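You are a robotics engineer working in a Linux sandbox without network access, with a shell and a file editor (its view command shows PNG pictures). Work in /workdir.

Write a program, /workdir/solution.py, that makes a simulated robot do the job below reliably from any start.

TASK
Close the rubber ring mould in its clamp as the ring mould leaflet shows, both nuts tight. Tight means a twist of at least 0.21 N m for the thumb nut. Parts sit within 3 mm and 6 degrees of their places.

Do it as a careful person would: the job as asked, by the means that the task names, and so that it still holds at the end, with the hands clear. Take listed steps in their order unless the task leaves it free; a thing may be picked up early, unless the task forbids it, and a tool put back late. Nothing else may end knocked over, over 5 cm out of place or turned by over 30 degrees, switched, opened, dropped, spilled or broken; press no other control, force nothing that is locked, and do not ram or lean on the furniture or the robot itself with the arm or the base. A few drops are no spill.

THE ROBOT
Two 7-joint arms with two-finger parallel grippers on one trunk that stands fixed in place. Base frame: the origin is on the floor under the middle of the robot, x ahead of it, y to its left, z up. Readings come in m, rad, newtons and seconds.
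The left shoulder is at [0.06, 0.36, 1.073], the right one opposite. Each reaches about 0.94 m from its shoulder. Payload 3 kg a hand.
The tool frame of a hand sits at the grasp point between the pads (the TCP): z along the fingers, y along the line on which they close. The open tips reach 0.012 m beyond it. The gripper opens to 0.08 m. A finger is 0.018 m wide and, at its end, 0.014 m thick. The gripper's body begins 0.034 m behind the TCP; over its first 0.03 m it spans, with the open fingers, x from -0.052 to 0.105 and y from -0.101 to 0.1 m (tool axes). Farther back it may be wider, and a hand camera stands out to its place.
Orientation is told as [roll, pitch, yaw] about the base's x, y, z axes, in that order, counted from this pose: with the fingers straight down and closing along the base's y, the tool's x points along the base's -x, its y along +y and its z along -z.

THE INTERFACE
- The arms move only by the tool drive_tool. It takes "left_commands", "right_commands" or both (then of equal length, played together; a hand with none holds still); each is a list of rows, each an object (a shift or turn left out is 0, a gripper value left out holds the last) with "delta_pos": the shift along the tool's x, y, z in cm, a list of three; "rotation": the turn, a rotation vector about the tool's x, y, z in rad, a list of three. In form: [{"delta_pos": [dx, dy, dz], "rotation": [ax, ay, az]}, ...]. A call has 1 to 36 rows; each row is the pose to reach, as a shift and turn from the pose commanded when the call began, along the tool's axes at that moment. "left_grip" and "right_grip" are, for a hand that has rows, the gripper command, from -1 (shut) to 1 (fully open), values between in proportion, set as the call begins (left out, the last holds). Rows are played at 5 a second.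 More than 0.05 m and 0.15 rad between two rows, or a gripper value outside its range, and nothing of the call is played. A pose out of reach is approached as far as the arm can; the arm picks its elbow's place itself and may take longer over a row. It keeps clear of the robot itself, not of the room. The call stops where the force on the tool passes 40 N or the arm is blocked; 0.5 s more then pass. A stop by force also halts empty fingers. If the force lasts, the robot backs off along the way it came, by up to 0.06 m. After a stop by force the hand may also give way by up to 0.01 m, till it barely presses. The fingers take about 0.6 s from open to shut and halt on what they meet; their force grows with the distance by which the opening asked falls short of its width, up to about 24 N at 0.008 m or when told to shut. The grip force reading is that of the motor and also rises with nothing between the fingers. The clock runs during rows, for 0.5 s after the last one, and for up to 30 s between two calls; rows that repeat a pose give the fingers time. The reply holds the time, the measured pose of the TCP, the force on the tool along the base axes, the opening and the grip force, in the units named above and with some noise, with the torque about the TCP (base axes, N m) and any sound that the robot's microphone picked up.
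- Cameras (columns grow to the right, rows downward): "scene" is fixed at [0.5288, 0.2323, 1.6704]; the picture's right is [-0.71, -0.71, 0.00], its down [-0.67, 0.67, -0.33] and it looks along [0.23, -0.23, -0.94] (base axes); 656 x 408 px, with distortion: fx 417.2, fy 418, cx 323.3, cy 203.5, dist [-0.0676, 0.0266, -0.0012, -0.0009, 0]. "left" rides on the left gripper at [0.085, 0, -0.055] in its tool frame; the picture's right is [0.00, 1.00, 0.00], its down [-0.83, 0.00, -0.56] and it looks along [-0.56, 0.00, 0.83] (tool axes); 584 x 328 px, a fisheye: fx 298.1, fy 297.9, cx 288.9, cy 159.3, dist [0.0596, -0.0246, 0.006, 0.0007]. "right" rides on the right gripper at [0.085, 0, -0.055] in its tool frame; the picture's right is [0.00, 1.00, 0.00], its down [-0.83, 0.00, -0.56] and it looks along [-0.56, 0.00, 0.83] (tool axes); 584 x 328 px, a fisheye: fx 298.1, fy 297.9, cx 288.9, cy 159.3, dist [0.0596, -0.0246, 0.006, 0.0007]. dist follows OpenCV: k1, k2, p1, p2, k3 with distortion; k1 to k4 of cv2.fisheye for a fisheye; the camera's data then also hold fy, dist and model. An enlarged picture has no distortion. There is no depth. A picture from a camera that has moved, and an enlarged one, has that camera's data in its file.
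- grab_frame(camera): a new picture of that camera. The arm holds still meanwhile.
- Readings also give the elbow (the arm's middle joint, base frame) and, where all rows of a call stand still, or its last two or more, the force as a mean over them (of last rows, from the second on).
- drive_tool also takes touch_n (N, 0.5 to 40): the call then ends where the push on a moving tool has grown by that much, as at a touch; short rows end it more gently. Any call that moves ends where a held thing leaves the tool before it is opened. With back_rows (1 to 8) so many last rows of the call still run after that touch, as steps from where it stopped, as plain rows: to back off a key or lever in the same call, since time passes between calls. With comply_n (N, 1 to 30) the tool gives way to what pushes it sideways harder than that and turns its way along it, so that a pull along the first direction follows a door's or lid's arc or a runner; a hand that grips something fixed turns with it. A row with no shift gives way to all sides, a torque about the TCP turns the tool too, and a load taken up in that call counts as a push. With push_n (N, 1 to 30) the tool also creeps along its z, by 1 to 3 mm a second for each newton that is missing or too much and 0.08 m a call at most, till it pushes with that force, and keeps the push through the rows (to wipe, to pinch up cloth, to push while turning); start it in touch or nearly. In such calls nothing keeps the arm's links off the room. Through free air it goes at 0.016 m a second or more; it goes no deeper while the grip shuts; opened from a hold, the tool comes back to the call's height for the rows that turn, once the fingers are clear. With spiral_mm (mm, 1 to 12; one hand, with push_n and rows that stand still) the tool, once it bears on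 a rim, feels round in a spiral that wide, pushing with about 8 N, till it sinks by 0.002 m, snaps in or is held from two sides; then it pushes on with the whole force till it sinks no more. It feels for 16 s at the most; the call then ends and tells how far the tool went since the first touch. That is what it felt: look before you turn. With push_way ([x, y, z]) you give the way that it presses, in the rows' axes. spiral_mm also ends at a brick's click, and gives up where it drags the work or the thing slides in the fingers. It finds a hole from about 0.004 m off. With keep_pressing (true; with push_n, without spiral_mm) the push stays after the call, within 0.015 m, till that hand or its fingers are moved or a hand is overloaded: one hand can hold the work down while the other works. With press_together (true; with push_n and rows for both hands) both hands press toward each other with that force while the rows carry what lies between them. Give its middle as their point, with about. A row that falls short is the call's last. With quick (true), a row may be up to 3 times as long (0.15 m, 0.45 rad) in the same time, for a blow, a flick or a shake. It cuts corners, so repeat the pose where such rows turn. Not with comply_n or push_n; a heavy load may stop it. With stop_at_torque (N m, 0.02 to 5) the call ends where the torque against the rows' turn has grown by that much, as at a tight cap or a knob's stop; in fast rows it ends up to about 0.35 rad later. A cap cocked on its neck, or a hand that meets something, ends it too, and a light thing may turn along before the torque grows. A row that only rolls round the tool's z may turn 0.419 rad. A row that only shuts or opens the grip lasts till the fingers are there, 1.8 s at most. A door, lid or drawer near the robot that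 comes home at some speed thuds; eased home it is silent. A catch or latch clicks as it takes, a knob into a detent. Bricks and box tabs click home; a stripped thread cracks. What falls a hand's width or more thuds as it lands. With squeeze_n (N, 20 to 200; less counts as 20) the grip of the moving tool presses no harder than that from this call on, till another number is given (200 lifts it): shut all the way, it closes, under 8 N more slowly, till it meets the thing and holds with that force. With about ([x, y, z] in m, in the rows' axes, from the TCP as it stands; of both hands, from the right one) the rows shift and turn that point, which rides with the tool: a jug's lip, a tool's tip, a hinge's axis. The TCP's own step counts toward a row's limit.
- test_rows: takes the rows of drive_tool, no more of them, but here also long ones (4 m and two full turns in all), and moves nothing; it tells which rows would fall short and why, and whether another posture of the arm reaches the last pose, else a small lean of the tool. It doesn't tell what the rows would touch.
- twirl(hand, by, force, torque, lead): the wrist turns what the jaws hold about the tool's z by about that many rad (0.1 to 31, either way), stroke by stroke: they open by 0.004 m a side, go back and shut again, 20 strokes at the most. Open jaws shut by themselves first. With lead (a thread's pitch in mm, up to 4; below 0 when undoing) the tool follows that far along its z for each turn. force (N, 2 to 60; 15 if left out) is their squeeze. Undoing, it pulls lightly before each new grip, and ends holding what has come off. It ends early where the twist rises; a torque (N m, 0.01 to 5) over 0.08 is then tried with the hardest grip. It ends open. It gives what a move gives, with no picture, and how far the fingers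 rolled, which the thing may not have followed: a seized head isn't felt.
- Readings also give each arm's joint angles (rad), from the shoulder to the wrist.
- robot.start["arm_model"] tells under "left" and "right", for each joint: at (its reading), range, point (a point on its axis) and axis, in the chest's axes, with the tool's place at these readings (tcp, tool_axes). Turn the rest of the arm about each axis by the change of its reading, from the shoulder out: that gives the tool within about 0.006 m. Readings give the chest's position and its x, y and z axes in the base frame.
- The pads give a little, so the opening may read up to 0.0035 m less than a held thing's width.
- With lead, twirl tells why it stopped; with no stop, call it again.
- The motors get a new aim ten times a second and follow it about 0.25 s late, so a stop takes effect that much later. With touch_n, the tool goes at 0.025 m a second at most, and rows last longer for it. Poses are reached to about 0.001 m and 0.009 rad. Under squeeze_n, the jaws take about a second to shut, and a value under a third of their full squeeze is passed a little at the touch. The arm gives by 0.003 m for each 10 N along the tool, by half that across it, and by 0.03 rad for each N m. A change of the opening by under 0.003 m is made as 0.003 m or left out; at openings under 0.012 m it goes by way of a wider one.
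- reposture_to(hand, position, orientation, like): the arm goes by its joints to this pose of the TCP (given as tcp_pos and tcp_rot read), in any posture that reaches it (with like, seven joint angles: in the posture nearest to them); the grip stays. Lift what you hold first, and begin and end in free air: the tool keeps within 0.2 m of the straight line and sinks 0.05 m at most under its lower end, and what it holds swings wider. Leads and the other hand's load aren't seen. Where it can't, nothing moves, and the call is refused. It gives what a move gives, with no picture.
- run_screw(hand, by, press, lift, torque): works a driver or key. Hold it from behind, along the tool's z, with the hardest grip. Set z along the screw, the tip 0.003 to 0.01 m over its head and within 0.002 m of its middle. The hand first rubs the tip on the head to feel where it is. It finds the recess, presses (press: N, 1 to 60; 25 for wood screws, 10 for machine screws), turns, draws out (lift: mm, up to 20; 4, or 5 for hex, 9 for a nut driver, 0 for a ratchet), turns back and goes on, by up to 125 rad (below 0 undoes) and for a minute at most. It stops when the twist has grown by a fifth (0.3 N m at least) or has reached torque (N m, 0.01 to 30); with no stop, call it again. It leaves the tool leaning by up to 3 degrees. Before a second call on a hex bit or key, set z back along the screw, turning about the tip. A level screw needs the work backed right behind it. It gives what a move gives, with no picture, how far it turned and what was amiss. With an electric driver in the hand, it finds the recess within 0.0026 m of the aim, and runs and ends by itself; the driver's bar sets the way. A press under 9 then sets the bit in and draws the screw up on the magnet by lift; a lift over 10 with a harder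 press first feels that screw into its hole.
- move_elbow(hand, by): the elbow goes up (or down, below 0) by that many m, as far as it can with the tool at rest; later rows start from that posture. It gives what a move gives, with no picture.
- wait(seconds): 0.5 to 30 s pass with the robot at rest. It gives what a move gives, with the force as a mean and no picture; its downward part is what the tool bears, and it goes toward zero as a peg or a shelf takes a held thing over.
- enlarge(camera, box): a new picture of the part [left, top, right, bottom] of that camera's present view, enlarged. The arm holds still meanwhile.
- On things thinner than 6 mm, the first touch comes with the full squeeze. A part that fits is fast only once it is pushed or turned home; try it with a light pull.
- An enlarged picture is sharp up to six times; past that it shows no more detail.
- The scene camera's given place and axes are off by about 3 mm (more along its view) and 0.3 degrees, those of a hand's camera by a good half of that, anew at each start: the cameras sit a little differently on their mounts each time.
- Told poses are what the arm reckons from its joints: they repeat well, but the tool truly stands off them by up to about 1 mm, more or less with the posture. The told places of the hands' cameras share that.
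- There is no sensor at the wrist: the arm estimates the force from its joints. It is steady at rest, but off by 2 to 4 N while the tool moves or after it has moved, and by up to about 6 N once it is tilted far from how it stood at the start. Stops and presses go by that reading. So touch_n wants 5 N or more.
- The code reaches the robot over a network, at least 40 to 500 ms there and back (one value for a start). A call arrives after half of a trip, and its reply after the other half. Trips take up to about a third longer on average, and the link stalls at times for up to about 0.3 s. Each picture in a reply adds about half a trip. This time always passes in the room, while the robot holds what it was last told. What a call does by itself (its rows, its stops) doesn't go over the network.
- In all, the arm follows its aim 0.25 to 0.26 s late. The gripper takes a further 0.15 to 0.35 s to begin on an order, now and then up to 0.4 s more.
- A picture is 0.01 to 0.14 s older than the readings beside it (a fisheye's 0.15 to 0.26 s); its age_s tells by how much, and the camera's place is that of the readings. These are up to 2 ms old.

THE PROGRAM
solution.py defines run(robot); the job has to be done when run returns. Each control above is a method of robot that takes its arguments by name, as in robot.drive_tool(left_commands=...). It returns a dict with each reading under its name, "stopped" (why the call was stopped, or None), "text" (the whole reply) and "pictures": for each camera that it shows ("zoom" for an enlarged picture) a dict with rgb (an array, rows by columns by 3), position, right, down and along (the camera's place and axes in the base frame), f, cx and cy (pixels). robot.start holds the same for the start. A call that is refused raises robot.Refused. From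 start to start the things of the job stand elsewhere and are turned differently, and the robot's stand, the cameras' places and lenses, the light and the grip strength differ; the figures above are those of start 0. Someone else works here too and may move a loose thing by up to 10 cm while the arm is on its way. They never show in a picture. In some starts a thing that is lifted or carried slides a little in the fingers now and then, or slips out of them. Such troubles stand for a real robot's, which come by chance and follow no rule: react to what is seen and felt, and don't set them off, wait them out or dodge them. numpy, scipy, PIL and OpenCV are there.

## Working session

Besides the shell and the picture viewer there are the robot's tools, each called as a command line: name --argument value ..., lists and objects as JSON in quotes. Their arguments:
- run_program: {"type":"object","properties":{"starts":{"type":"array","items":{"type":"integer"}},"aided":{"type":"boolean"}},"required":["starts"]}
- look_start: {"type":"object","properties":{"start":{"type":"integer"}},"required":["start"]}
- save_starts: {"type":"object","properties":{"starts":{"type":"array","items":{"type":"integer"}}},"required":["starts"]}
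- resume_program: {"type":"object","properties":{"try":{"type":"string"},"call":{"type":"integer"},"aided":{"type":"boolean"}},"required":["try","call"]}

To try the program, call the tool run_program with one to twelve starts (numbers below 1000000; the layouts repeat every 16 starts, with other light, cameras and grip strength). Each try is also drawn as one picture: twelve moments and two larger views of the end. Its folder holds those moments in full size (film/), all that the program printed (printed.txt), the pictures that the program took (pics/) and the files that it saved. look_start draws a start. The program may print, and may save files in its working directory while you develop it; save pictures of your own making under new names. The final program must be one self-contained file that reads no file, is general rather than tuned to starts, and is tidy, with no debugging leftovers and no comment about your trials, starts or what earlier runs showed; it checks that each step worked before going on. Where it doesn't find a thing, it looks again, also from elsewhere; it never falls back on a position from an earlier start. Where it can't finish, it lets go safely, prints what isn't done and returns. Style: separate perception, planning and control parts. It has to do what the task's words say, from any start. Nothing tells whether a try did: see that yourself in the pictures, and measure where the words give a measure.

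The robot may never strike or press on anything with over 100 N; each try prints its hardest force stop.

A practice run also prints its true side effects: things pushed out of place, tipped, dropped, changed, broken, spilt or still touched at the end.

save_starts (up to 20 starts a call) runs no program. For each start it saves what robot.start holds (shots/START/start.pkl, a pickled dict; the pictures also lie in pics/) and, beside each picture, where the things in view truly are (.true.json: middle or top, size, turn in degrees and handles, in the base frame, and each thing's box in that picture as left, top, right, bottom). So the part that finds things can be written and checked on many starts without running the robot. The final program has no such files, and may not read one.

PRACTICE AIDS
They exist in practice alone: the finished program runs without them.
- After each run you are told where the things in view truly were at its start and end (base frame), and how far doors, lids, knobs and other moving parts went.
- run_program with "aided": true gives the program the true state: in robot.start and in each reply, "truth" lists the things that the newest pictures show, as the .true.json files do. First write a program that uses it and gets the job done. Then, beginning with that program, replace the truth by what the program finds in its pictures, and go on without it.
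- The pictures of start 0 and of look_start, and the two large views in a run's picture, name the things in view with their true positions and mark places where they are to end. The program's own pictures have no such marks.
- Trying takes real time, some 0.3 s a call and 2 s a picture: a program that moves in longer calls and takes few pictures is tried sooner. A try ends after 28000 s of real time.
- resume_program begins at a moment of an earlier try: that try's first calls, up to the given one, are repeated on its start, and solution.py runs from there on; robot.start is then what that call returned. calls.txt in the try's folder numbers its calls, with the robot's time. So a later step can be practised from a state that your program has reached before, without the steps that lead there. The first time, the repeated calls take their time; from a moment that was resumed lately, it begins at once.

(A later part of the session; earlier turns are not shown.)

```bash
cd /workdir && cat src/60_job.py | tail -n +271; cat dl.py resume.py dev_hook.py lg.sh
```

```text
        hand, tool = self.hover_to_push(thing, np.append(top[:2], wanted[2]))
        hand.feel_down(raised(tool, place.push_fit + 3 * MM), place.push_fit + 16 * MM, self.FIRM_PUSH, 1 * MM)
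        if hand.pose[2, 3] - tool[2, 3] + self.PAD_GIVE > self.FULLY_SEATED:
            hand.press(self.FIRM_PUSH, wiggle, (wanted - top) * (1, 1, 0))
        gap = hand.pose[2, 3] - tool[2, 3] + self.PAD_GIVE
        hand.rise(HOVER)
        return gap

    def seat_firmly(self, thing, place):
        """Press the part in until it both feels and looks to be home."""
        for tolerance, wiggle in ((self.FULLY_SEATED, 1 * MM), (self.FULLY_SEATED, 2 * MM), (self.SEATED, 3 * MM)):
            felt_home = self.press_from_above(thing, place, wiggle) < tolerance
            self.check_in_place(thing, place, tolerance)
            if thing in self.scene.mounted:
                if felt_home:
                    return
                self.scene.mounted.remove(thing)

    def level_plate(self):
        """Push the plate, which has wedged on its studs, back down; where it hangs on, work it to and fro."""
        scene, plate = self.scene, self.scene.plate
        high_side = 25 * MM * np.clip(plate.pose[2, 0] / 0.05, -1, 1)
        hand, tool = self.hover_to_push(plate, transform(scene.plate_seat, (high_side, 0.0, PLATE_HEIGHT)))
        height = PLATE.gap_under(plate.pose, scene.plate_seat) + self.STAND_OFF
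        hand.feel_down(raised(tool, height), height - 1 * MM, self.DRAGGING_FORCE, 1.5 * MM)
        if hand.pose[2, 3] - tool[2, 3] > scene.PLATE_PLAY:
            hand.press(self.LIGHT_PUSH, 2.5 * MM, (scene.clamp.position - plate.position) * (1, 1, 0))
        hand.rise(HOVER)
        self.planner.note_failure(hand.side, [tool])
        plate.pose, self.nuts_tight = scene.plate_seat, False
        self.look_at_stack(hand)

    def let_go(self, hand, move, pose):
        hand.open_to(opening_for(move.shape))
        self.scene.put(move.thing, pose)
        self.scene.held = None
        hand.rise(HOVER)

    def slide(self, move):
        """Slide the clamp slowly along the table; it may lag behind the fingers, so all is looked over afterwards."""
        hand, clamp = self.take_hand(move.side), move.thing
        self.pick(hand, move)
        grip, hand.load = inverse(clamp.pose) @ hand.pose, None
        try:
            hand.follow([pose @ grip for pose in sweep(clamp.pose, move.place.pose, 1.3 * MM, 0.015)])
        finally:
            self.let_go(hand, move, levelled(hand.pose @ inverse(grip)))
        self.take_stock()

    def carry_out(self, move):
        hand, thing, place, was_level = self.take_hand(move.side), move.thing, move.place, lean_of(move.thing.pose) < 0.05
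        self.pick(hand, move)
        self.line_up(hand, place)
        self.push_home(hand, place)
        self.let_go(hand, move, place.pose)
        if place.push_fit:
            self.seat_firmly(thing, place)
        elif place.host:
            self.check_in_place(thing, place, self.SEATED)
        else:
            self.find_again(thing, was_level)

    def find_again(self, thing, was_level):
        """Look for a thing that was left on the table, if it may have rolled or settled."""
        found = self.look_for_brass(thing.position, thing) if thing.shape.is_round else was_level
        if not (found or self.search_for(thing)):
            raise Lost(f"the {thing.name} is not where it was left")

    def check_in_place(self, thing, place, tolerance):
        """Make sure that a part has stayed in its place, if need be from a second viewpoint."""
        hand = self.hands[self.working_side]
        if not self.scene.find_in_place(thing, place, self.look_at_stack(hand), tolerance):
            hand = self.bring_camera(place.pose[:3, 3]) or hand
            if not self.scene.find_in_place(thing, place, self.look_at_stack(hand), tolerance):
                raise Lost(f"the {thing.name} has not stayed in its place")

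    # ---- the nuts ----

    def look_at_nut(self, nut):
        """Hover over a nut on its stud and measure it; returns the hand that is to turn it."""
        side, tool = self.planner.nut_grip(nut, self.working_side)
        hand = self.take_hand(side)
        hand.travel(raised(tool, HOVER), self.terrain(), NUT.width + 4 * FINGER_GAP)
        if not self.scene.update_nut(nut, self.look_at_stack(hand)):
            self.scene.mounted.remove(nut)
            raise Lost("a nut is not on its stud")
        return hand

    def turn_nut(self, hand, nut, travel, torque):
        """Turn the nut down by the travel at the most; returns whether the twist rose to the torque."""
        yaw = yaw_of(nut.pose) + np.pi / 12
        yaw += np.round(wrapped(yaw_of(hand.pose @ make_pose(axes=FINGERS_DOWN)) - yaw) / NUT.period) * NUT.period
        self.come_down(hand, nut, flat_pose(*nut.position) @ grip_pose(NUT, yaw))
        height = hand.pose[2, 3]
        rose = hand.twirl(2 * np.pi * travel / THREAD_PITCH, torque)
        nut.pose = raised(nut.pose, min(max(hand.pose[2, 3] - height, -self.scene.play_under(nut)), 0.0))
        hand.rise(HOVER)
        return rose

    def run_down(self, nut):
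        """Run the nut down to just above the plate, which it would tip if it bore on it alone; returns the hand over it."""
        for _ in range(4):
            hand = self.look_at_nut(nut)
            if self.scene.play_under(nut) < 2 * self.NUT_PLAY:
                return hand
            self.turn_nut(hand, nut, self.scene.play_under(nut) - self.NUT_PLAY, self.RUNNING_TORQUE)
        raise Trouble("a nut does not run down")

    def tighten(self, nut, torque):
        """Turn the nut until its twist reaches the torque or, where the fingers slip first, one that is still ample."""
        for asked in (torque, *[self.LEAST_TORQUE] * 3):
            hand = self.look_at_nut(nut)
            if self.turn_nut(hand, nut, max(self.scene.play_under(nut), 0.0) + self.NUT_PLAY, min(asked, torque)):
                return
        raise Trouble("a nut does not come tight")

    def wring(self, nut):
        """Turn the nut on, past any rough spot, until the hardest grip slips round it."""
        for _ in range(4):
            hand = self.look_at_nut(nut)
            tool, angle = self.planner.wringing_stroke(hand.side, nut)
            hand.travel(raised(tool, HOVER), self.terrain())
            self.come_down(hand, nut, tool)
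            slipped = hand.wring(angle)
            hand.rise(HOVER)
            if slipped:
                return
        raise Trouble("a nut does not come tight")

    def fasten(self):
        """Run both nuts down, tighten them by turns so that the plate stays level, and try the twist of each."""
        first, second = self.scene.nuts
        self.run_down(second)
        hand = self.run_down(first)
        self.turn_nut(hand, first, self.scene.play_under(first) + 0.2 * MM, self.RUNNING_TORQUE)
        self.tighten(second, self.SNUG_TORQUE)
        for nut in (second, first) * self.WRINGING_ROUNDS:
            self.wring(nut)
        for nut in (second, first):
            self.tighten(nut, self.FULL_TORQUE)
        self.look_at_nut(first)
        if max(map(self.scene.play_under, self.scene.nuts)) > 2 * self.NUT_PLAY:
            raise Trouble("a nut has jammed above the plate")
        self.nuts_tight = True

    # ---- the whole job ----

    def rise_clear(self, hand):
        hand.rise(max(self.scene.table + self.SAFE_HEIGHT + FINGER_TIP - hand.pose[2, 3], 0.0) + (30 * MM if hand.load else 5 * MM))

    def put_back(self, hand):
        """Take the load back to where it was picked up, high enough to pass over anything."""
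        self.rise_clear(hand)
        hand.travel(raised(self.picked_at, HOVER + 25 * MM), self.terrain())
        hand.feel_down(hand.pose, HOVER + 35 * MM)

    def get_clear(self, put_back=True):
        """Put down what is held, and lift the open hands above all things."""
        for hand in self.hands.values():
            if hand.load and put_back:
                self.put_back(hand)
            if hand.load or (self.scene.table and hand.pose[2, 3] < self.scene.table + self.SAFE_HEIGHT + FINGER_TIP):
                hand.open_to(min(hand.opening + 2 * FINGER_GAP, FULL_OPENING))
                self.rise_clear(hand)
        self.scene.held = None

    def take_stock(self):
        self.get_clear()
        self.survey()
        if not self.calibrated:
            self.calibrate_cameras()
        self.look_closer()

    def make_move(self, move):
        tools = move.tools
        try:
            (self.drag if isinstance(move, Drag) else self.slide if move.slides else self.carry_out)(move)
        except Outdated as change:
            print(f"Planning anew: {change}.")
        except Trouble:
            self.planner.note_failure(move.side, tools)
            move.thing.lost_at = self.hands[move.side].pose[:3, 3]
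            raise

    def assemble(self):
        for _ in range(self.MOVES_ALLOWED):
            if self.scene.plate_is_wedged:
                self.level_plate()
            if all(nut in self.scene.mounted for nut in self.scene.nuts) and not self.nuts_tight:
                self.fasten()
            if not self.left_to_do():
                return
            move = self.planner.clamp_move()
            if move is None and not self.label_known:
                self.read_label()
            self.make_move(move or self.planner.next_move())

    def withdraw(self):
        """Leave the table with empty hands."""
        for _ in range(3):
            with self.surviving():
                self.get_clear()
                for hand in self.hands.values():
                    self.park(hand)
                return
        for hand in self.hands.values():
            if hand.load:
                with self.surviving():
                    hand.feel_down(hand.pose, hand.pose[2, 3] - self.scene.table)
                    self.get_clear(put_back=False)

    @contextmanager
    def surviving(self):
        """Whatever goes wrong inside is reported, and the program goes on so as to get the hands clear."""
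        try:
            yield
        except Exception as trouble:
            print(f"Set back: {trouble}.")

    def left_to_do(self):
        steps = [f"the {part.name} is not in its place" for part in self.scene.parts if part not in self.scene.mounted]
        return steps + ([] if self.nuts_tight else ["the nuts are not tight"])

    def run(self):
        for _ in range(self.TROUBLES_ALLOWED):
            if self.left_to_do():
                with self.surviving():
                    self.take_stock()
                    self.assemble()
        self.withdraw()
        print(f"Not done: {'; '.join(self.left_to_do())}." if self.left_to_do() else "The mould is closed and both nuts are tight.")


def run(robot):
    Job(robot).run()
import pickle,sys,glob,json,time
for f in sorted(glob.glob('/workdir/src/[0-4]*.py')): exec(compile(open(f).read(),f,'exec'))
from mont import mont
np.set_printoptions(precision=2,suppress=True,linewidth=170)
def cam(p):
    A=np.array([p['right'],p['down'],p['along']]).T; U,_,V=np.linalg.svd(A); return make_pose(p['position'],U@V)
def draw(v,sh,pose,oth=(),im=None,col=(255,0,0)):
    im=v.rgb.copy() if im is None else im;e=visible_edges(v,sh,pose,oth)
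    for p in v.project(transform(pose,e[:,:3])): cv2.circle(im,(int(p[0]*8),int(p[1]*8)),7,col,-1,cv2.LINE_AA,3)
    return im
NAMES={'yellow mould half':YELLOW,'pink mould half':PINK,'pressure plate':PLATE,'mould clamp':CLAMP,'slim brass core':SLIM,'stout brass core':STOUT,'brass sprue bush':BUSH,'thumb nut':NUT}
def truth(s):
    T={}
    for c in('scene','left','right'):
        for t in json.load(open(f'/workdir/shots/{s%16}/pics/000_{c}.true.json'))['things']: T[(t['name'],tuple(t['centre']))]=t
    return [(NAMES[t['name']],flat_pose(*t['centre'][:2],.74,np.radians(t['yaw']))) for t in T.values() if t['name'] in NAMES]

def survey_log(s):
    return pickle.load(open(glob.glob(f'/workdir/runs/00[89]_start{16+s}/log.pkl')[0],'rb'))[0]
def views_of(log): return [View(e['pic'],cam(e['pic']),[(hand_solids(e['width']),e['tool'])]) for e in log]
CAM_ON_TOOL=make_pose((0.085,0,-0.055),Rotation.from_matrix(np.array([[0,1,0],[-.829,0,-.559],[-.559,0,.829]]).T).as_matrix())
def run_views(run,width=0.08):
    out=[]
    for f in sorted(glob.glob(f'/workdir/runs/{run}/pics/*_zoom.png')):
        j=json.load(open(f[:-3]+'json'));j['rgb']=cv2.imread(f)[...,::-1]
        c=cam(j);out.append(View(j,c,[(hand_solids(width),c@inverse(CAM_ON_TOOL))]))
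    return out
def call_views(run,width=0.08):
    calls=[int(l.split()[0]) for l in open(f'/workdir/runs/{run}/calls.txt') if 'enlarge' in l]
    F=sorted(glob.glob(f'/workdir/runs/{run}/pics/*_zoom.png'),key=lambda f:int(f.split('/')[-1].split('_')[0]))
    calls=calls[-len(F):]
    def get(n,mount=np.eye(4),width=width):
        f=F[calls.index(n)];j=json.load(open(f[:-3]+'json'));j['rgb']=cv2.imread(f)[...,::-1]
        c=cam(j);return View(j,c@mount,[(hand_solids(width),c@inverse(CAM_ON_TOOL))])
    return calls,get
import zlib
def load(run,n=None):
    S=pickle.loads(zlib.decompress(open(f'/workdir/runs/{run}/states.z','rb').read()))
    n=max(k for k in S if n is None or k<=n);st=S[n]
    if isinstance(st,bytes): st=pickle.loads(zlib.decompress(st))
    sc=Scene();T=[sc.clamp]+sc.parts
    for t,p in zip(T,st['poses']): t.pose=p
    sc.mounted=[T[i] for i in st['mounted']];sc.table=st['table'];sc.clutter=st['clutter'].astype(np.float32)
    sc.bare=np.unpackbits(st['bare']).reshape(Grid.SHAPE)>0
    s=st['start']
    P=Planner(sc,{side:Reach(s['arm_model'][side],np.array(s['chest position'])) for side in('right','left')})
    sides={};side=None
    for l in open(f'/workdir/runs/{run}/log.txt'):
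        w=l.split()
        if len(w)>3 and w[2] in('drive_tool','reposture_to','twirl'): sides[int(w[0])+1]=sides[int(w[0])+2]={'l':'left','r':'right'}[w[3]],float(l.split(' w=')[1].split('/')[0])/1e3
    try: calls,g=call_views(run)
    except Exception: calls,g=[],None
    def views(a,b=None): return [g(c,st['mounts'][sides[c][0]],sides[c][1]) for c in calls if a<=c<=(b or a)]
    return sc,P,views
import sys,pickle,zlib,base64,glob
run,n=sys.argv[1],int(sys.argv[2])
S=pickle.loads(zlib.decompress(open(f'/workdir/runs/{run}/states.z','rb').read()));print(sorted(S))
if isinstance(S[n],bytes): S[n]=pickle.loads(zlib.decompress(S[n]))
src=''.join(open(f).read() for f in sorted(glob.glob('/workdir/src/*.py')))+open('/workdir/dev_hook.py').read()
src+="\nRESUME=%r\n"%base64.b64encode(zlib.compress(pickle.dumps((n,S[n])))).decode()
for f in sys.argv[3:]: src+=open(f).read()
open('/workdir/solution.py','w').write(src)


# ---------------- dev ----------------
import zlib, pickle, traceback, time, json
np.set_printoptions(precision=1, suppress=True, linewidth=200)
TN={'yellow mould half':'yellow mould half','pink mould half':'pink mould half','pressure plate':'pressure plate','clamp':'mould clamp','slim core':'slim brass core','stout core':'stout brass core','sprue bush':'brass sprue bush','thumb nut':'thumb nut'}
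CAP=900
class Spy:
    def __init__(s,robot):
        s.r=robot;s.start=robot.start;s.Refused=robot.Refused;s.n=0;s.truth=robot.start.get('truth');s.t=0;s.log=open('log.txt','w')
    def __getattr__(s,name):
        f=getattr(s.r,name)
        def call(**k):
            if s.n>CAP: raise KeyboardInterrupt('cap')
            r=f(**k);s.n+=1
            if r.get('truth'): s.truth=r['truth']
            s.t=r.get('time',s.t)
            if name!='enlarge':
                side=k.get('hand') or ('left' if 'left_commands' in k else 'right')
                opt={a:(round(b,2) if isinstance(b,float) else b) for a,b in k.items() if 'commands' not in a and a!='push_way'}
                g=lambda n:np.array(r.get(f'{side}_{n}',0))
                tail=' '.join(l for l in r['text'].split('\n') if not l.startswith(('left_','right_','chest','time','stops so far')) and 'joints allow' not in l)[:400].replace('the force on the tool changed by as much as was asked','TOUCH').split('; the commanded pose now')[0]
                s.say(f"  {name} {side[0]} n={len(k.get(side+'_commands',[]))} {opt} p={g('tcp_pos')*1e3} F={g('contact_force')} Mz={g('moment')[2] if g('moment').size>1 else 0:.2f} w={g('gripper_width')*1e3:.1f}/{g('grip_force'):.0f} j3={g('joint angles')[2]:.2f} j7={g('joint angles')[6]:.2f} ez={g('elbow')[2]:.2f} | {tail}")
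            return r
        return call
    def say(s,x): s.log.write(f'{s.n:3d} {s.t:5.0f} {x}\n');s.log.flush()
def terr(spy,shape,pose):
    c=[t for t in (spy.truth or []) if t['name']==TN[shape.name]]
    if not c: return ''
    mid=transform(pose,UP*(0.036 if shape.name=='clamp' else shape.height/2))
    t=min(c,key=lambda t:np.linalg.norm(np.array(t['centre'])-mid))
    return f"err={(mid-t['centre'])*1e3} {np.degrees(wrapped(yaw_of(pose)-np.radians(t['yaw']),2*np.pi if shape.name=='clamp' else shape.period)) if shape.period else 0:.1f}"
VIEWS=[];LAST=[None,None]
def install(spy):
    global fit_pose
    _fit=fit_pose
    def fit(views,shape,pose,leeway,others=(),*a,**k):
        p,s=_fit(views,shape,pose,leeway,others,*a,**k)
        if not QUIET: 
            spy.say(f"    fit {shape.name} v{len(views)} sup={s:.2f} d={pose_difference(p,pose)[:3]*1e3} r={np.degrees(pose_difference(p,pose)[3:])} {terr(spy,shape,p)}")
            v=views[-1]
            if LAST[0]!=spy.n: LAST[:]=spy.n,cv2.imencode('.jpg',v.rgb,[1,88])[1]
            VIEWS.append((spy.n,dict(n=spy.n,jpg=LAST[1],f=v.focal,c=v.centre,camera=v.camera,name=shape.name,p0=pose,p=p,s=s,
                px=v.project(transform(p,visible_edges(v,shape,p,others)[:,:3])).astype(np.float32)),shape,pose,p,s))
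        return p,s
    fit_pose=fit
    def wrap(cls,name,quiet=False,show=lambda *a:''):
        f=getattr(cls,name)
        def g(self,*a,**k):
            if quiet: QUIET.append(1)
            else: spy.say(f'{name} {show(*a)}')
            try: r=f(self,*a,**k)
            finally:
                if quiet: QUIET.pop()
            if quiet: spy.say(f'{name} -> {[t.name for t in r] if isinstance(r,list) else r}')
            return r
        setattr(cls,name,g)
    wrap(Scene,'survey',True);wrap(Scene,'label_share',True);wrap(Job,'calibrate',True)
    _ml=Job.measure_load
    def ml(self,hand,place):
        b=hand.pose@hand.load_pose;_ml(self,hand,place);a=hand.pose@hand.load_pose
        spy.say(f'    MEAS slid={pose_difference(a,b)[:3]*1e3} off={pose_difference(a,place.pose)[:3]*1e3} r={np.degrees(pose_difference(a,place.pose)[3:])}')
    Job.measure_load=ml
    _fp=Scene.find_in_place
    def fp(self,thing,place,view,tol):
        k=len(VIEWS);r=_fp(self,thing,place,view,tol)
        spy.say(f"    INPLACE {thing.name} {r} mounted={thing in self.mounted} {[(round(float(v[4][2,3]-place.pose[2,3])*1e3,1),round(float(np.degrees(lean_of(v[4])))),round(v[5],2)) for v in VIEWS[k:k+2]+VIEWS[-1:]]}");return r
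    Scene.find_in_place=fp
    _id=Scene.identify
    def idf(self,view,spot,suspect):
        QUIET.append(1);r=_id(self,view,spot,suspect);QUIET.pop()
        spy.say(f"    IDENT {suspect.name} {r} {[(t.name,t.position*1e3,round(np.degrees(lean_of(t.pose))),terr(spy,t.shape,t.pose)) for t in self.loose if t.shape.is_round and t.pose is not None]}");return r
    Scene.identify=idf
    _fa=Scene.find_astray
    def fa(self,thing,views,spot):
        QUIET.append(1);r=_fa(self,thing,views,spot);QUIET.pop()
        spy.say(f"    ASTRAY {thing.name} v{len(views)} spot={spot[:2]*1e3} {r} "+(f"mid={transform(thing.pose,UP*thing.shape.height/2)*1e3} lean={np.degrees(lean_of(thing.pose)):.0f} roll={np.degrees(np.arcsin(thing.pose[2,1])):.0f} {terr(spy,thing.shape,thing.pose)} " if r else '')+str([(t['centre'],t['tilt']) for t in (spy.truth or []) if t['name']==TN[thing.name]]))
        if r: fit_pose(views,thing.shape,thing.pose,ON_TABLE,self.bodies([thing]))
        return r
    Scene.find_astray=fa
    _st=Scene.set_table
    def st(self,z): spy.say(f'    TABLE {self.table*1e3:.1f} -> {z*1e3:.1f}');_st(self,z)
    Scene.set_table=st
    _sv=Job.surviving
    @contextmanager
    def sv(self):
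        with _sv(self):
            try: yield
            except Trouble: raise
            except Exception:
                spy.say(traceback.format_exc());print('UNEXPECTED');raise
    Job.surviving=sv
    _fm=fit_mount
    def fm(*a):
        r=_fm(*a);spy.say(f'    MOUNT {r[0][:3,3]*1e3} {np.degrees(rotation_vector(r[0]))*10} z={r[1][2,3]*1e3:.1f} sup={r[2]:.2f}');return r
    globals()['fit_mount']=fm
    _un=Scene.update_nut
    def un(self,nut,view):
        QUIET.append(1);ok=_un(self,nut,view);QUIET.pop()
        p,s=fit_pose([view],NUT,nut.pose,ON_STUD,self.bodies_near(nut.position,[nut]))
        spy.say(f"    NUT ok={ok} play={self.play_under(nut)*1e3:.2f} {[(t['name'][:5],t['foot_top_z'],t['tilt'],t['yaw']) for t in (spy.truth or []) if ('nut' in t['name'] or 'plate' in t['name']) and t['centre'][2]>.78]}")
        return ok
    Scene.update_nut=un
    wrap(Job,'carry_out',show=lambda m:f"{m.thing.name} {m.side} cost={m.cost:.1f} host={m.place.host and m.place.host.name} tilt={[round(np.pi-lean_of(t),2) for t in m.tools]}")
    for n in('drag','slide','press_from_above','line_up','push_home','let_go','read_label','run_down','fasten','put_back','tighten','wring','withdraw'):
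        if hasattr(Job,n): wrap(Job,n,show=lambda *a:' '.join(str(x) for x in a if isinstance(x,Exception)))
QUIET=[]
def dump():
    pickle.dump([v[1] for v in VIEWS],open('fits.pkl','wb'))
STATES={};RESUME=None
def things(job): return [job.scene.clamp]+job.scene.parts
def checkpoint(job,spy,start):
    sc=job.scene;T=things(job)
    STATES[spy.n]=zlib.compress(pickle.dumps(dict(poses=[t.pose for t in T],lost=[t.lost_at for t in T],mounted=[T.index(t) for t in sc.mounted],table=sc.table,clutter=sc.clutter.astype(np.float16),bare=np.packbits(sc.bare),
        mounts={s:h.mount_error for s,h in job.hands.items()},flags={k:v for k,v in vars(job).items() if isinstance(v,(bool,str,int,float))},start=start)),1)
def restore(job,st,spy):
    sc=job.scene;T=things(job)
    for t,p in zip(T,st['poses']): t.pose=p
    for t,p in zip(T,st.get('lost',())): t.lost_at=p
    sc.mounted=[T[i] for i in st['mounted']];sc.table=st['table'];sc.clutter=st['clutter'].astype(np.float32)
    sc.bare=np.unpackbits(st['bare']).reshape(Grid.SHAPE)>0
    for s,h in job.hands.items(): h.mount_error=st['mounts'][s];h.reading=spy.r.start
    vars(job).update(st['flags']);job.calibrated=True
def run(robot):
    global print
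    import zlib,base64
    spy=Spy(robot);install(spy)
    _print=print
    def print(*a):
        spy.say('PRINT '+' '.join(map(str,a)));_print(spy.n,*a)
    if RESUME:
        spy.n,st=pickle.loads(zlib.decompress(base64.b64decode(RESUME)));start=st['start']
        spy.start=dict(start,pictures={s:dict(p,rgb=np.zeros((328,584,3),np.uint8)) for s,p in start['pictures'].items()})
    else:
        start={k:v for k,v in robot.start.items() if k not in('truth','pictures')}
        start['pictures']={s:{k:v for k,v in robot.start['pictures'][s].items() if k!='rgb'} for s in('left','right')}
    job=Job(spy)
    for name in('carry_out','slide','fasten','drag','run_down','tighten','wring','take_stock','search_for'):
        def w(name=name,f=getattr(Job,name,None)):
            def g(self,*a,**k):
                self.scene.clutter is None or checkpoint(self,spy,start);return f(self,*a,**k)
            return g
        if hasattr(Job,name): setattr(Job,name,w())
    try:
        if RESUME:
            restore(job,st,spy)
            _s=Job.survey;_g=Job.get_clear
            def skip(self): Job.survey=_s;Job.get_clear=_g
            Job.survey=skip;Job.get_clear=lambda self:None
        if 'chaos' in globals(): chaos(job,spy)
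        if 'experiment' in globals(): experiment(job,spy)
        else: job.run()
    except BaseException as e:
        spy.say(traceback.format_exc());print('EXC',repr(e))
        if job.scene.clutter is not None: checkpoint(job,spy,start)
    dump();open('states.z','wb').write(zlib.compress(pickle.dumps(STATES),1))
#!/bin/bash
# usage: lg.sh run from-call [to-call]
awk -v a=$2 -v b=${3:-9999} '$1+0>=a && $1+0<=b && $1 ~ /^[0-9]+$/ || /Trouble|Lost|Error/' runs/$1/log.txt | sed "s/drive_tool //;s/ mould half//;s/'//g;s/  */ /g" | cut -c1-${W:-200}
```

```bash
cd /workdir && cat src/38_scene.py src/36_astray.py
```

```text
@dataclass(eq=False)
class Thing:
    """A thing on the table; lost_at is where the hand was when a move of it last went wrong."""

    shape: Shape
    pose: np.ndarray = None
    lost_at: np.ndarray = None

    @property
    def name(self):
        return self.shape.name

    @property
    def position(self):
        return self.pose[:3, 3]

    @property
    def middle(self):
        return transform(self.pose, UP * self.shape.height / 2)

    @property
    def stands(self):
        return self.pose is not None and is_upright(self.pose)

    @property
    def lies(self):
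        return abs(self.pose[2, 2]) < 0.5

    @property
    def heading(self):
        return heading_of(self.pose[:3, 2]) if self.lies else yaw_of(self.pose)

    def gap_to(self, point):
        """How far the point lies outside the thing, as seen from above."""
        hull = cv2.convexHull((corners_of((self.shape.solids, self.pose))[:, :2] / MM).astype(np.float32))
        return -MM * cv2.pointPolygonTest(hull, tuple(map(float, point[:2] / MM)), True)


def nearest_equivalent(shape, pose, former):
    """Of the poses that look the same, the one that is turned least from the former."""
    if former is None or shape.is_round:
        return pose
    turn = yaw_of(inverse(pose) @ former)
    return pose @ flat_pose(yaw=turn - wrapped(turn, shape.period))


def explains(things, shape, spot, margin):
    """Whether one of the things lies at the spot and has the shape's colour."""
    return any(thing.shape.colour == shape.colour and thing.gap_to(spot) < margin for thing in things)


def best_assignment(things, found):
    """For each thing a sighting of its shape or None, no two at one place, with the greatest merit in all."""
    def merit(choice):
        chosen = [sighting for sighting in choice if sighting]
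        if any(np.linalg.norm(a[2][:2, 3] - b[2][:2, 3]) < 0.45 * (a[1].width + b[1].width)
               for a, b in itertools.combinations(chosen, 2)):
            return -1.0
        return sum(sighting[0] for sighting in chosen)

    options = [[None] + [sighting for sighting in found if sighting[1] is thing.shape] for thing in things]
    return max(itertools.product(*options), key=merit)


class Scene:
    """What is known of the table and of the things on it."""

    LOW_CLUTTER, TALL_CLUTTER, CLUTTER_SLOPE = 24 * MM, 0.28, 2.8
    PLAIN_MERIT, SEARCH_REACH, PLATE_PLAY = 0.58, 0.1, 2.6 * MM

    def __init__(self):
        self.clamp, self.yellow, self.stout, self.slim, self.pink, self.plate, self.bush = map(
            Thing, (CLAMP, YELLOW, STOUT, SLIM, PINK, PLATE, BUSH))
        self.nuts = [Thing(NUT), Thing(NUT)]
        self.parts = [self.yellow, self.stout, self.slim, self.pink, self.plate, *self.nuts, self.bush]
        self.mounted, self.held = [], None
        self.table = self.clutter = self.bare = None
        self.leads = {}

    @property
    def stack(self):
        return [self.clamp] + self.mounted

    @property
    def loose(self):
        return [part for part in self.parts if part not in self.mounted and part is not self.held]

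    @property
    def missing(self):
        return [part for part in self.loose if part.pose is None]

    @property
    def plate_seat(self):
        """The pose of the mounted plate when it is right down."""
        return flat_pose(*self.plate.middle[:2], self.clamp.position[2] + PLATE_TOP - PLATE_HEIGHT, yaw_of(self.plate.pose))

    @property
    def plate_is_wedged(self):
        return self.plate in self.mounted and self.plate.position[2] - self.plate_seat[2, 3] > self.PLATE_PLAY

    def known(self, without=()):
        absent = [*without, *self.carried_with(self.held)]
        return [thing for thing in [self.clamp] + self.parts if thing.pose is not None and thing not in absent]

    def bodies(self, without=()):
        return [(thing.shape.solids, thing.pose) for thing in self.known(without)]

    def bodies_near(self, point, without=()):
        return [body for body in self.bodies(without) if np.linalg.norm(body[1][:2, 3] - point[:2]) < 0.2]

    def stack_shape(self):
        back = inverse(self.clamp.pose) if self.mounted else None
        return replace(CLAMP, riders=tuple((part.shape, back @ part.pose) for part in self.mounted))

    def move_stack(self, pose):
        for part in self.mounted:
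            part.pose = pose @ inverse(self.clamp.pose) @ part.pose
        self.clamp.pose = pose

    def carried_with(self, thing):
        return self.stack if thing is self.clamp else [thing]

    def put(self, thing, pose):
        if thing is self.clamp:
            self.move_stack(pose)
        thing.pose = pose

    @contextmanager
    def supposing(self):
        """Undo, on leaving, whatever was moved or mounted meanwhile."""
        poses, mounted = {thing: thing.pose for thing in [self.clamp] + self.parts}, list(self.mounted)
        yield
        self.mounted = mounted
        for thing, pose in poses.items():
            thing.pose = pose

    def set_table(self, z):
        for thing in [self.clamp] + self.parts:
            if thing.pose is not None:
                thing.pose = raised(thing.pose, z - self.table)
        self.table = z

    def measure_table(self, views):
        self.table = table_height(views)
        heights = [fit_pose(views, shape, max(found, key=lambda sighting: sighting[0])[2], ANY_HEIGHT, reach=4 * MM)[0][2, 3]
                   for shape in (YELLOW, PINK, PLATE) if (found := sightings(views, shape, self.table, True))]
        self.table = float(np.median(heights)) if heights else self.table

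    def find_stack(self, views):
        """Find the clamp, with all that is mounted in it, wherever it stands in the views."""
        shape = self.stack_shape()
        shape.period = 2 * np.pi if self.mounted else np.pi
        found = [sighting for colours in (["steel"], ["steel", "gold", "pink", "black"])
                 for sighting in sightings(views, shape, self.table, True, colours=colours)]
        if found:
            self.move_stack(nearest_equivalent(CLAMP, max(found, key=lambda sighting: sighting[0])[2], self.clamp.pose))
        return bool(found)

    def survey(self, views):
        """Find all things anew; returns those that the views do not show."""
        if self.table is None:
            self.measure_table(views)
        bare = np.fmax.reduce([view.from_above(view.colours["table"], self.table) for view in views]) > 0.5
        top = table_top(bare)
        open_ground = top & ~wide_parts(~bare)
        placed = list(self.stack) if self.find_stack(views) else []
        missing = [] if placed else [self.clamp]
        for group in ([PLATE], [YELLOW], [PINK], [NUT], [STOUT, SLIM, BUSH]):
            things = [thing for thing in self.loose if thing.shape in group]
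            others = [(thing.shape.solids, thing.pose) for thing in placed]
            found = [sighting for shape in {thing.shape for thing in things}
                     for sighting in sightings(views, shape, self.table, open_ground | (shape.width > NUT.width), others)
                     if (shape.is_round or sighting[0] > self.PLAIN_MERIT) and not explains(placed, shape, sighting[2][:3, 3], 3 * MM)]
            for thing, sighting in zip(things, best_assignment(things, found)):
                thing.pose = sighting[2] if sighting else None
                (placed if sighting else missing).append(thing)
        self.map_clutter(views, top)
        for shape in {part.shape for part in self.loose} if missing else ():
            spots = (brass_spots(views, self.table, open_ground) if shape.is_round else
                     [pose[:3, 3] for pose, _ in outline_matches(views, shape, self.table, open_ground, [shape.colour])])
            self.leads[shape] = [spot for spot in spots if not explains(placed, shape, spot, 6 * MM)]
        return missing

    def map_clutter(self, views, top):
        """Heights for all else on the table: small things count as low, wide ones as leaning sheets."""
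        layers = [view.from_above(np.where(view.shadow_of(self.bodies(), 5 * MM) & ~view.colours["table"], np.nan,
                                           ~view.colours["table"]), self.table) for view in views]
        seen = np.isfinite(np.fmax.reduce([view.from_above(view.unblocked, self.table) for view in views]))
        strange = ndimage.binary_opening((np.fmin.reduce(layers) > 0.5) | ~seen, iterations=2)
        strange_on_top = ndimage.binary_opening(strange & top, iterations=3)
        sheets = Grid.depth_inside(~wide_parts(strange_on_top)) < 0.03
        slope = np.minimum(self.CLUTTER_SLOPE * Grid.depth_inside(strange), self.TALL_CLUTTER)
        self.clutter = (strange_on_top * np.maximum(self.LOW_CLUTTER, slope * sheets)).astype(np.float32)
        self.bare = top & ~strange

    def identify(self, view, spot, suspect):
        """Find which brass part is near the spot and how it lies; the suspect takes that part's former pose."""
        others = self.bodies_near(spot, [suspect])
        fits = [] if suspect.pose is None else [(suspect, fit_resting([view], suspect.shape, suspect.pose, ON_TABLE, others))]
        fits += [(thing, fit) for thing in self.loose if thing.shape.is_round
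                 for fit in close_sightings(view, thing.shape, np.append(spot[:2], self.table), others)]
        merits = [((thing, pose), support * (1 if brass_top_agrees([view], thing.shape, pose) else 0.6))
                  for thing, (pose, support) in fits if share_shown(view, thing.shape, pose, others) > 0.25]
        if not merits or (best := likeliest(merits))[1] < CLEAR_SUPPORT:
            return False
        thing, pose = best[0]
        suspect.pose = thing.pose
        self.pick_out(thing, pose)
        return True

    def pick_out(self, thing, pose):
        """What passed for clutter turns out to be the thing."""
        thing.pose = pose
        Grid.paint(self.clutter, corners_of((thing.shape.padded(8 * MM), pose)), 0.0)

    def likely_spots(self, thing):
        """Where to look for a part that has gone astray, the likeliest spot first and none twice."""
        sighted = None if thing.pose is None else thing.position
        spots = []
        for spot in (sighted, thing.lost_at, self.clamp.position, *self.leads.get(thing.shape, [])[:3]):
            if spot is not None and all(np.linalg.norm(spot[:2] - other[:2]) > 0.4 * self.SEARCH_REACH for other in spots):
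                spots.append(np.append(spot[:2], self.table + self.LOW_CLUTTER))
        return spots

    def find_astray(self, thing, views, spot):
        """Look around the spot for a part that may lean on something or lie on it; returns whether it was found."""
        extent = np.array([self.SEARCH_REACH, self.SEARCH_REACH, 0.0])
        seeds = np.append(spot[:2], self.table) + np.random.default_rng(0).uniform(-extent, extent + UP * 0.085, (60000, 3))
        seeds = seeds[np.argsort(np.linalg.norm(seeds - spot, axis=1))]
        seeds = seeds[self.clutter[Grid.cells(seeds)] < 2 * self.LOW_CLUTTER]
        things = [other for other in self.known([thing]) if np.linalg.norm(other.position - spot) < 0.3]
        pose, support = fit_any_pose(views, thing.shape, things, seeds, self.table)
        if support > PLAIN_SUPPORT:
            self.pick_out(thing, pose)
        return support > PLAIN_SUPPORT

    def update_loose(self, thing, view):
        """Fit a loose thing close to where it was; returns whether the view could be made sense of."""
        others = self.bodies_near(thing.position, [thing])
        pose, support = fit = fit_any_way_round(view, thing.shape, thing.pose, others)
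        if thing.shape.is_round and (support <= FULL_SUPPORT or not brass_top_agrees([view], thing.shape, pose)):
            return self.identify(view, thing.position, thing)
        pose, support = level_or_cocked(view, thing.shape, fit, others)
        if support > CLEAR_SUPPORT:
            thing.pose = nearest_equivalent(thing.shape, pose, thing.pose)
        return support > CLEAR_SUPPORT

    def find_in_place(self, thing, place, view, tolerance):
        """Look for a part in or just above its place, and count it as mounted if it sits home; returns whether it is there."""
        thing.pose, others = place.pose, self.bodies_near(place.pose[:3, 3], [thing])
        if thing.shape is NUT:
            found = seated = self.update_nut(thing, view)
        else:
            fits = [fit_resting([view], thing.shape, raised(place.pose, gap), IN_SEAT, others, 2 * MM)
                    for gap in np.arange(0, place.entry + 1 * MM, 2.5 * MM)]
            pose, support = level_or_cocked(view, thing.shape, likeliest(fits), others)
            gap = thing.shape.gap_under(pose, place.pose)
            found, seated = support > PLAIN_SUPPORT, gap < max(tolerance, place.loose_fit)
            thing.pose = place.pose if gap < tolerance else pose
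        if found and seated:
            self.mounted.append(thing)
        return found

    def update_stack(self, view, leeway=ON_TABLE, reach=4 * MM):
        """Fit the clamp and what is mounted close to where they were; returns whether the view bears them out."""
        others = self.bodies_near(self.clamp.position, self.stack)
        pose, support = fit_pose([view], self.stack_shape(), self.clamp.pose, leeway, others, levelled(self.clamp.pose), reach)
        if support < FAIR_SUPPORT:
            return False
        self.move_stack(pose)
        for thing in self.stack:
            others = self.bodies_near(thing.position, [thing])
            level = thing.shape is not NUT and not (thing is self.plate and self.plate_is_wedged)
            if self.mounted and level and share_shown(view, thing.shape, thing.pose, others) > 0.25:
                pose, support = fit_resting([view], thing.shape, levelled(thing.pose), IN_STACK, others, 1.5 * MM)
                if support > (FAIR_SUPPORT if is_near(pose, thing.pose, 2 * MM, 0.035) else PLAIN_SUPPORT):
                    thing.pose = pose
        return True

    def update_plate(self, view):
        """Until the nuts hold it the plate may ride up and wedge on its studs; returns whether it has risen or sunk."""
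        plate, seat, others = self.plate, self.plate_seat, self.bodies_near(self.plate.position, [self.plate])
        pose, support = fit_resting([view], PLATE, plate.pose, ON_TABLE, others)
        if support > PLAIN_SUPPORT and abs(pose[2, 3] - plate.position[2]) < self.PLATE_PLAY:
            return False
        guesses = [seat @ make_pose(UP * (front + back) / 2, rotation(np.array([0.0, (back - front) / np.ptp(STUDS), 0.0])))
                   for front, back in itertools.product(np.arange(0, 25, 4) * MM, repeat=2)]
        pose, support = max((fit_resting([view], PLATE, guess, COCKED, others) for guess in guesses), key=lambda fit: fit[1])
        moved = support > FULL_SUPPORT and abs(pose[2, 3] - plate.position[2]) > self.PLATE_PLAY
        if moved:
            plate.pose = pose
        return moved

    def update_nut(self, nut, view):
        """Find how high a nut stands on its stud; returns whether the view bears it out."""
        stud = min((transform(self.clamp.pose, (*stud, 0.0)) for stud in STUDS), key=lambda foot: np.linalg.norm(foot - nut.position))
        others = self.bodies_near(nut.position, [nut])
        fits = [fit_pose([view], NUT, flat_pose(*stud + UP * height, yaw), ON_STUD, others)
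                for height in np.linspace(PLATE_TOP, THREAD_START, 4) for yaw in look_alike_turns(NUT)]
        pose, support = max(fits, key=lambda fit: fit[1])
        if support > FAIR_SUPPORT:
            nut.pose = pose
        return support > FAIR_SUPPORT

    def play_under(self, nut):
        """The gap between a nut and the plate."""
        return nut.position[2] - self.plate.position[2] - PLATE_HEIGHT

    def label_share(self, view, side):
        """How much of one long side of the clamp shows paper, where bare steel mirrors the table; None if hidden."""
        points = transform(self.clamp.pose, [(x * MM, side * 45.3 * MM, z * MM) for x in range(-40, 41, 2) for z in (4, 5.5, 7)])
        points = points[view.clear_of(points, self.bodies_near(self.clamp.position, [self.clamp]))]
        if len(points) < 50:
            return None
        return 1 - float(view.sample(view.project(points), view.colours["table"].astype(np.float32)).mean())
def surface_samples(shape):
    """Points spread evenly over the part's surface, counted from its middle, and the outward normals there."""
    def distance(points):
        return np.min([solid.distance(points) for solid in shape.solids], 0)

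    corners = corners_of((shape.padded(1 * MM), np.eye(4)))
    points = np.random.default_rng(0).uniform(corners.min(0), corners.max(0), (9000, 3))
    points = points[np.abs(distance(points)) < 0.4 * MM][:300]
    normals = unit(np.stack([distance(points + step) - distance(points - step) for step in 0.1 * MM * np.eye(3)], -1))
    outside = distance(points + 1 * MM * normals) > 0.4 * MM
    return points[outside] - UP * shape.height / 2, normals[outside]


def unexplained(view, colour, things):
    """How much each pixel speaks for (up to 1) or against a part of the colour that is none of the things."""
    evidence = np.where(view.colours[colour], 1.0, np.where(view.colours["table"], -1.0, -0.5))
    explained = np.zeros(evidence.shape, bool)
    for thing in sorted(things, key=lambda thing: thing.position[2]):
        alike = thing.shape.colour == colour
        explained[view.shadow_of([(thing.shape.solids, thing.pose)], 1.5 * MM if alike else -1.5 * MM)] = alike
    return cv2.blur((np.minimum(evidence, ~explained) * view.unblocked).astype(np.float32), (7, 7))


def evidence_at(views, images, points):
    return np.array([view.contains(pixels := view.project(points)) * view.sample(pixels, image) for view, image in zip(views, images)])


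def patches_of(points):
    """The points, parted into those that hang together as seen from above, in the order of their first ones."""
    mask = np.zeros(Grid.SHAPE, bool)
    mask[Grid.cells(points)] = True
    labels = ndimage.label(ndimage.binary_dilation(mask))[0][Grid.cells(points)]
    return [points[labels == label] for label in dict.fromkeys(labels) if (labels == label).sum() > 8]


def covering_poses(views, images, shape, seeds, table):
    """Poses of any slant at which the silhouette is filled with the part's colour and a band around it is not, the best first.

    They are found by a random search that starts with the part's middle at the seeds.
    """
    def scores_of(middles, axes):
        spokes, outward = points @ axes.swapaxes(1, 2), normals @ axes.swapaxes(1, 2)
        facing = np.array([np.abs(outward @ unit(view.eye - middles)[..., None])[..., 0] for view in views])
        inner, outer = (scale ** 2 * (facing * evidence_at(views, images, middles[:, None] + scale * spokes)).mean((0, 2))
                        for scale in (1, 1.25))
        return inner - 0.6 * (outer - inner) - 20 * np.maximum(table - middles[:, 2] - spokes[..., 2].min(1), 0)

    chance, (points, normals) = np.random.default_rng(0), surface_samples(shape)
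    middles, axes = chance.choice(seeds, 400), Rotation.from_quat(chance.normal(size=(400, 4))).as_matrix()
    scores = scores_of(middles, axes)
    for spread in np.geomspace(1.0, 0.04, 150):
        steps = spread * chance.normal(size=(len(scores), 6)) * (chance.random((len(scores), 6)) < 0.5)
        moved, turned = middles + 0.3 * shape.width * steps[:, :3], rotation(0.6 * steps[:, 3:]) @ axes
        trial = scores_of(moved, turned)
        better = trial > scores
        middles[better], axes[better], scores[better] = moved[better], turned[better], trial[better]
        kept = np.argsort(-scores)[:max(30, int(0.975 * len(scores)))]
        middles, axes, scores = middles[kept], axes[kept], scores[kept]
    return [make_pose(middle, turn) @ flat_pose(z=-shape.height / 2) for middle, turn, score in zip(middles, axes, scores) if score > 0.1]


def look_alikes(shape, pose):
    """The poses that give much the same silhouette as this one."""
    ways_up = [way for way in (pose, pose @ turned_over(2, shape.height / 2, shape.height / 2)) if way[2, 2] >= 0 or not shape.reversible]
    return [way @ flat_pose(yaw=turn) for way in ways_up for turn in look_alike_turns(shape)]


def fit_any_pose(views, shape, things, seeds, table):
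    """Find a part however it lies, near seeds given with the likeliest first; returns its pose and its support."""
    def fitted(pose, reach):
        return fit_pose(views, shape, pose, ASTRAY[:5] + (1e-3,) if shape.is_round else ASTRAY, others, reach=reach, axes=pose[:3, :3])

    def shown(fit):
        return np.mean([share_shown(view, shape, fit[0], others) for view in views])

    def merit(fit):
        return (2 * fit[1] - 1) * shown(fit)

    others = [(thing.shape.solids, thing.pose) for thing in things]
    images = [unexplained(view, shape.colour, things) for view in views]
    found = [(None, 0.0)]
    for patch in patches_of(seeds[evidence_at(views, images, seeds).mean(0) > 0.3])[:5]:
        if found[-1][1] < FULL_SUPPORT:
            guesses = covering_poses(views, images, shape, patch, table)[::3]
            fits = [fitted(alike, 5 * MM) for guess in guesses for alike in look_alikes(shape, guess)]
            fits += [fitted(alike, 3 * MM) for pose, _ in sorted(fits, key=merit)[-2:] for alike in look_alikes(shape, pose)]
            found += [fit for fit in sorted(fits, key=merit)[-1:] if shown(fit) > 0.2]
    return max(found, key=lambda fit: fit[1])
```

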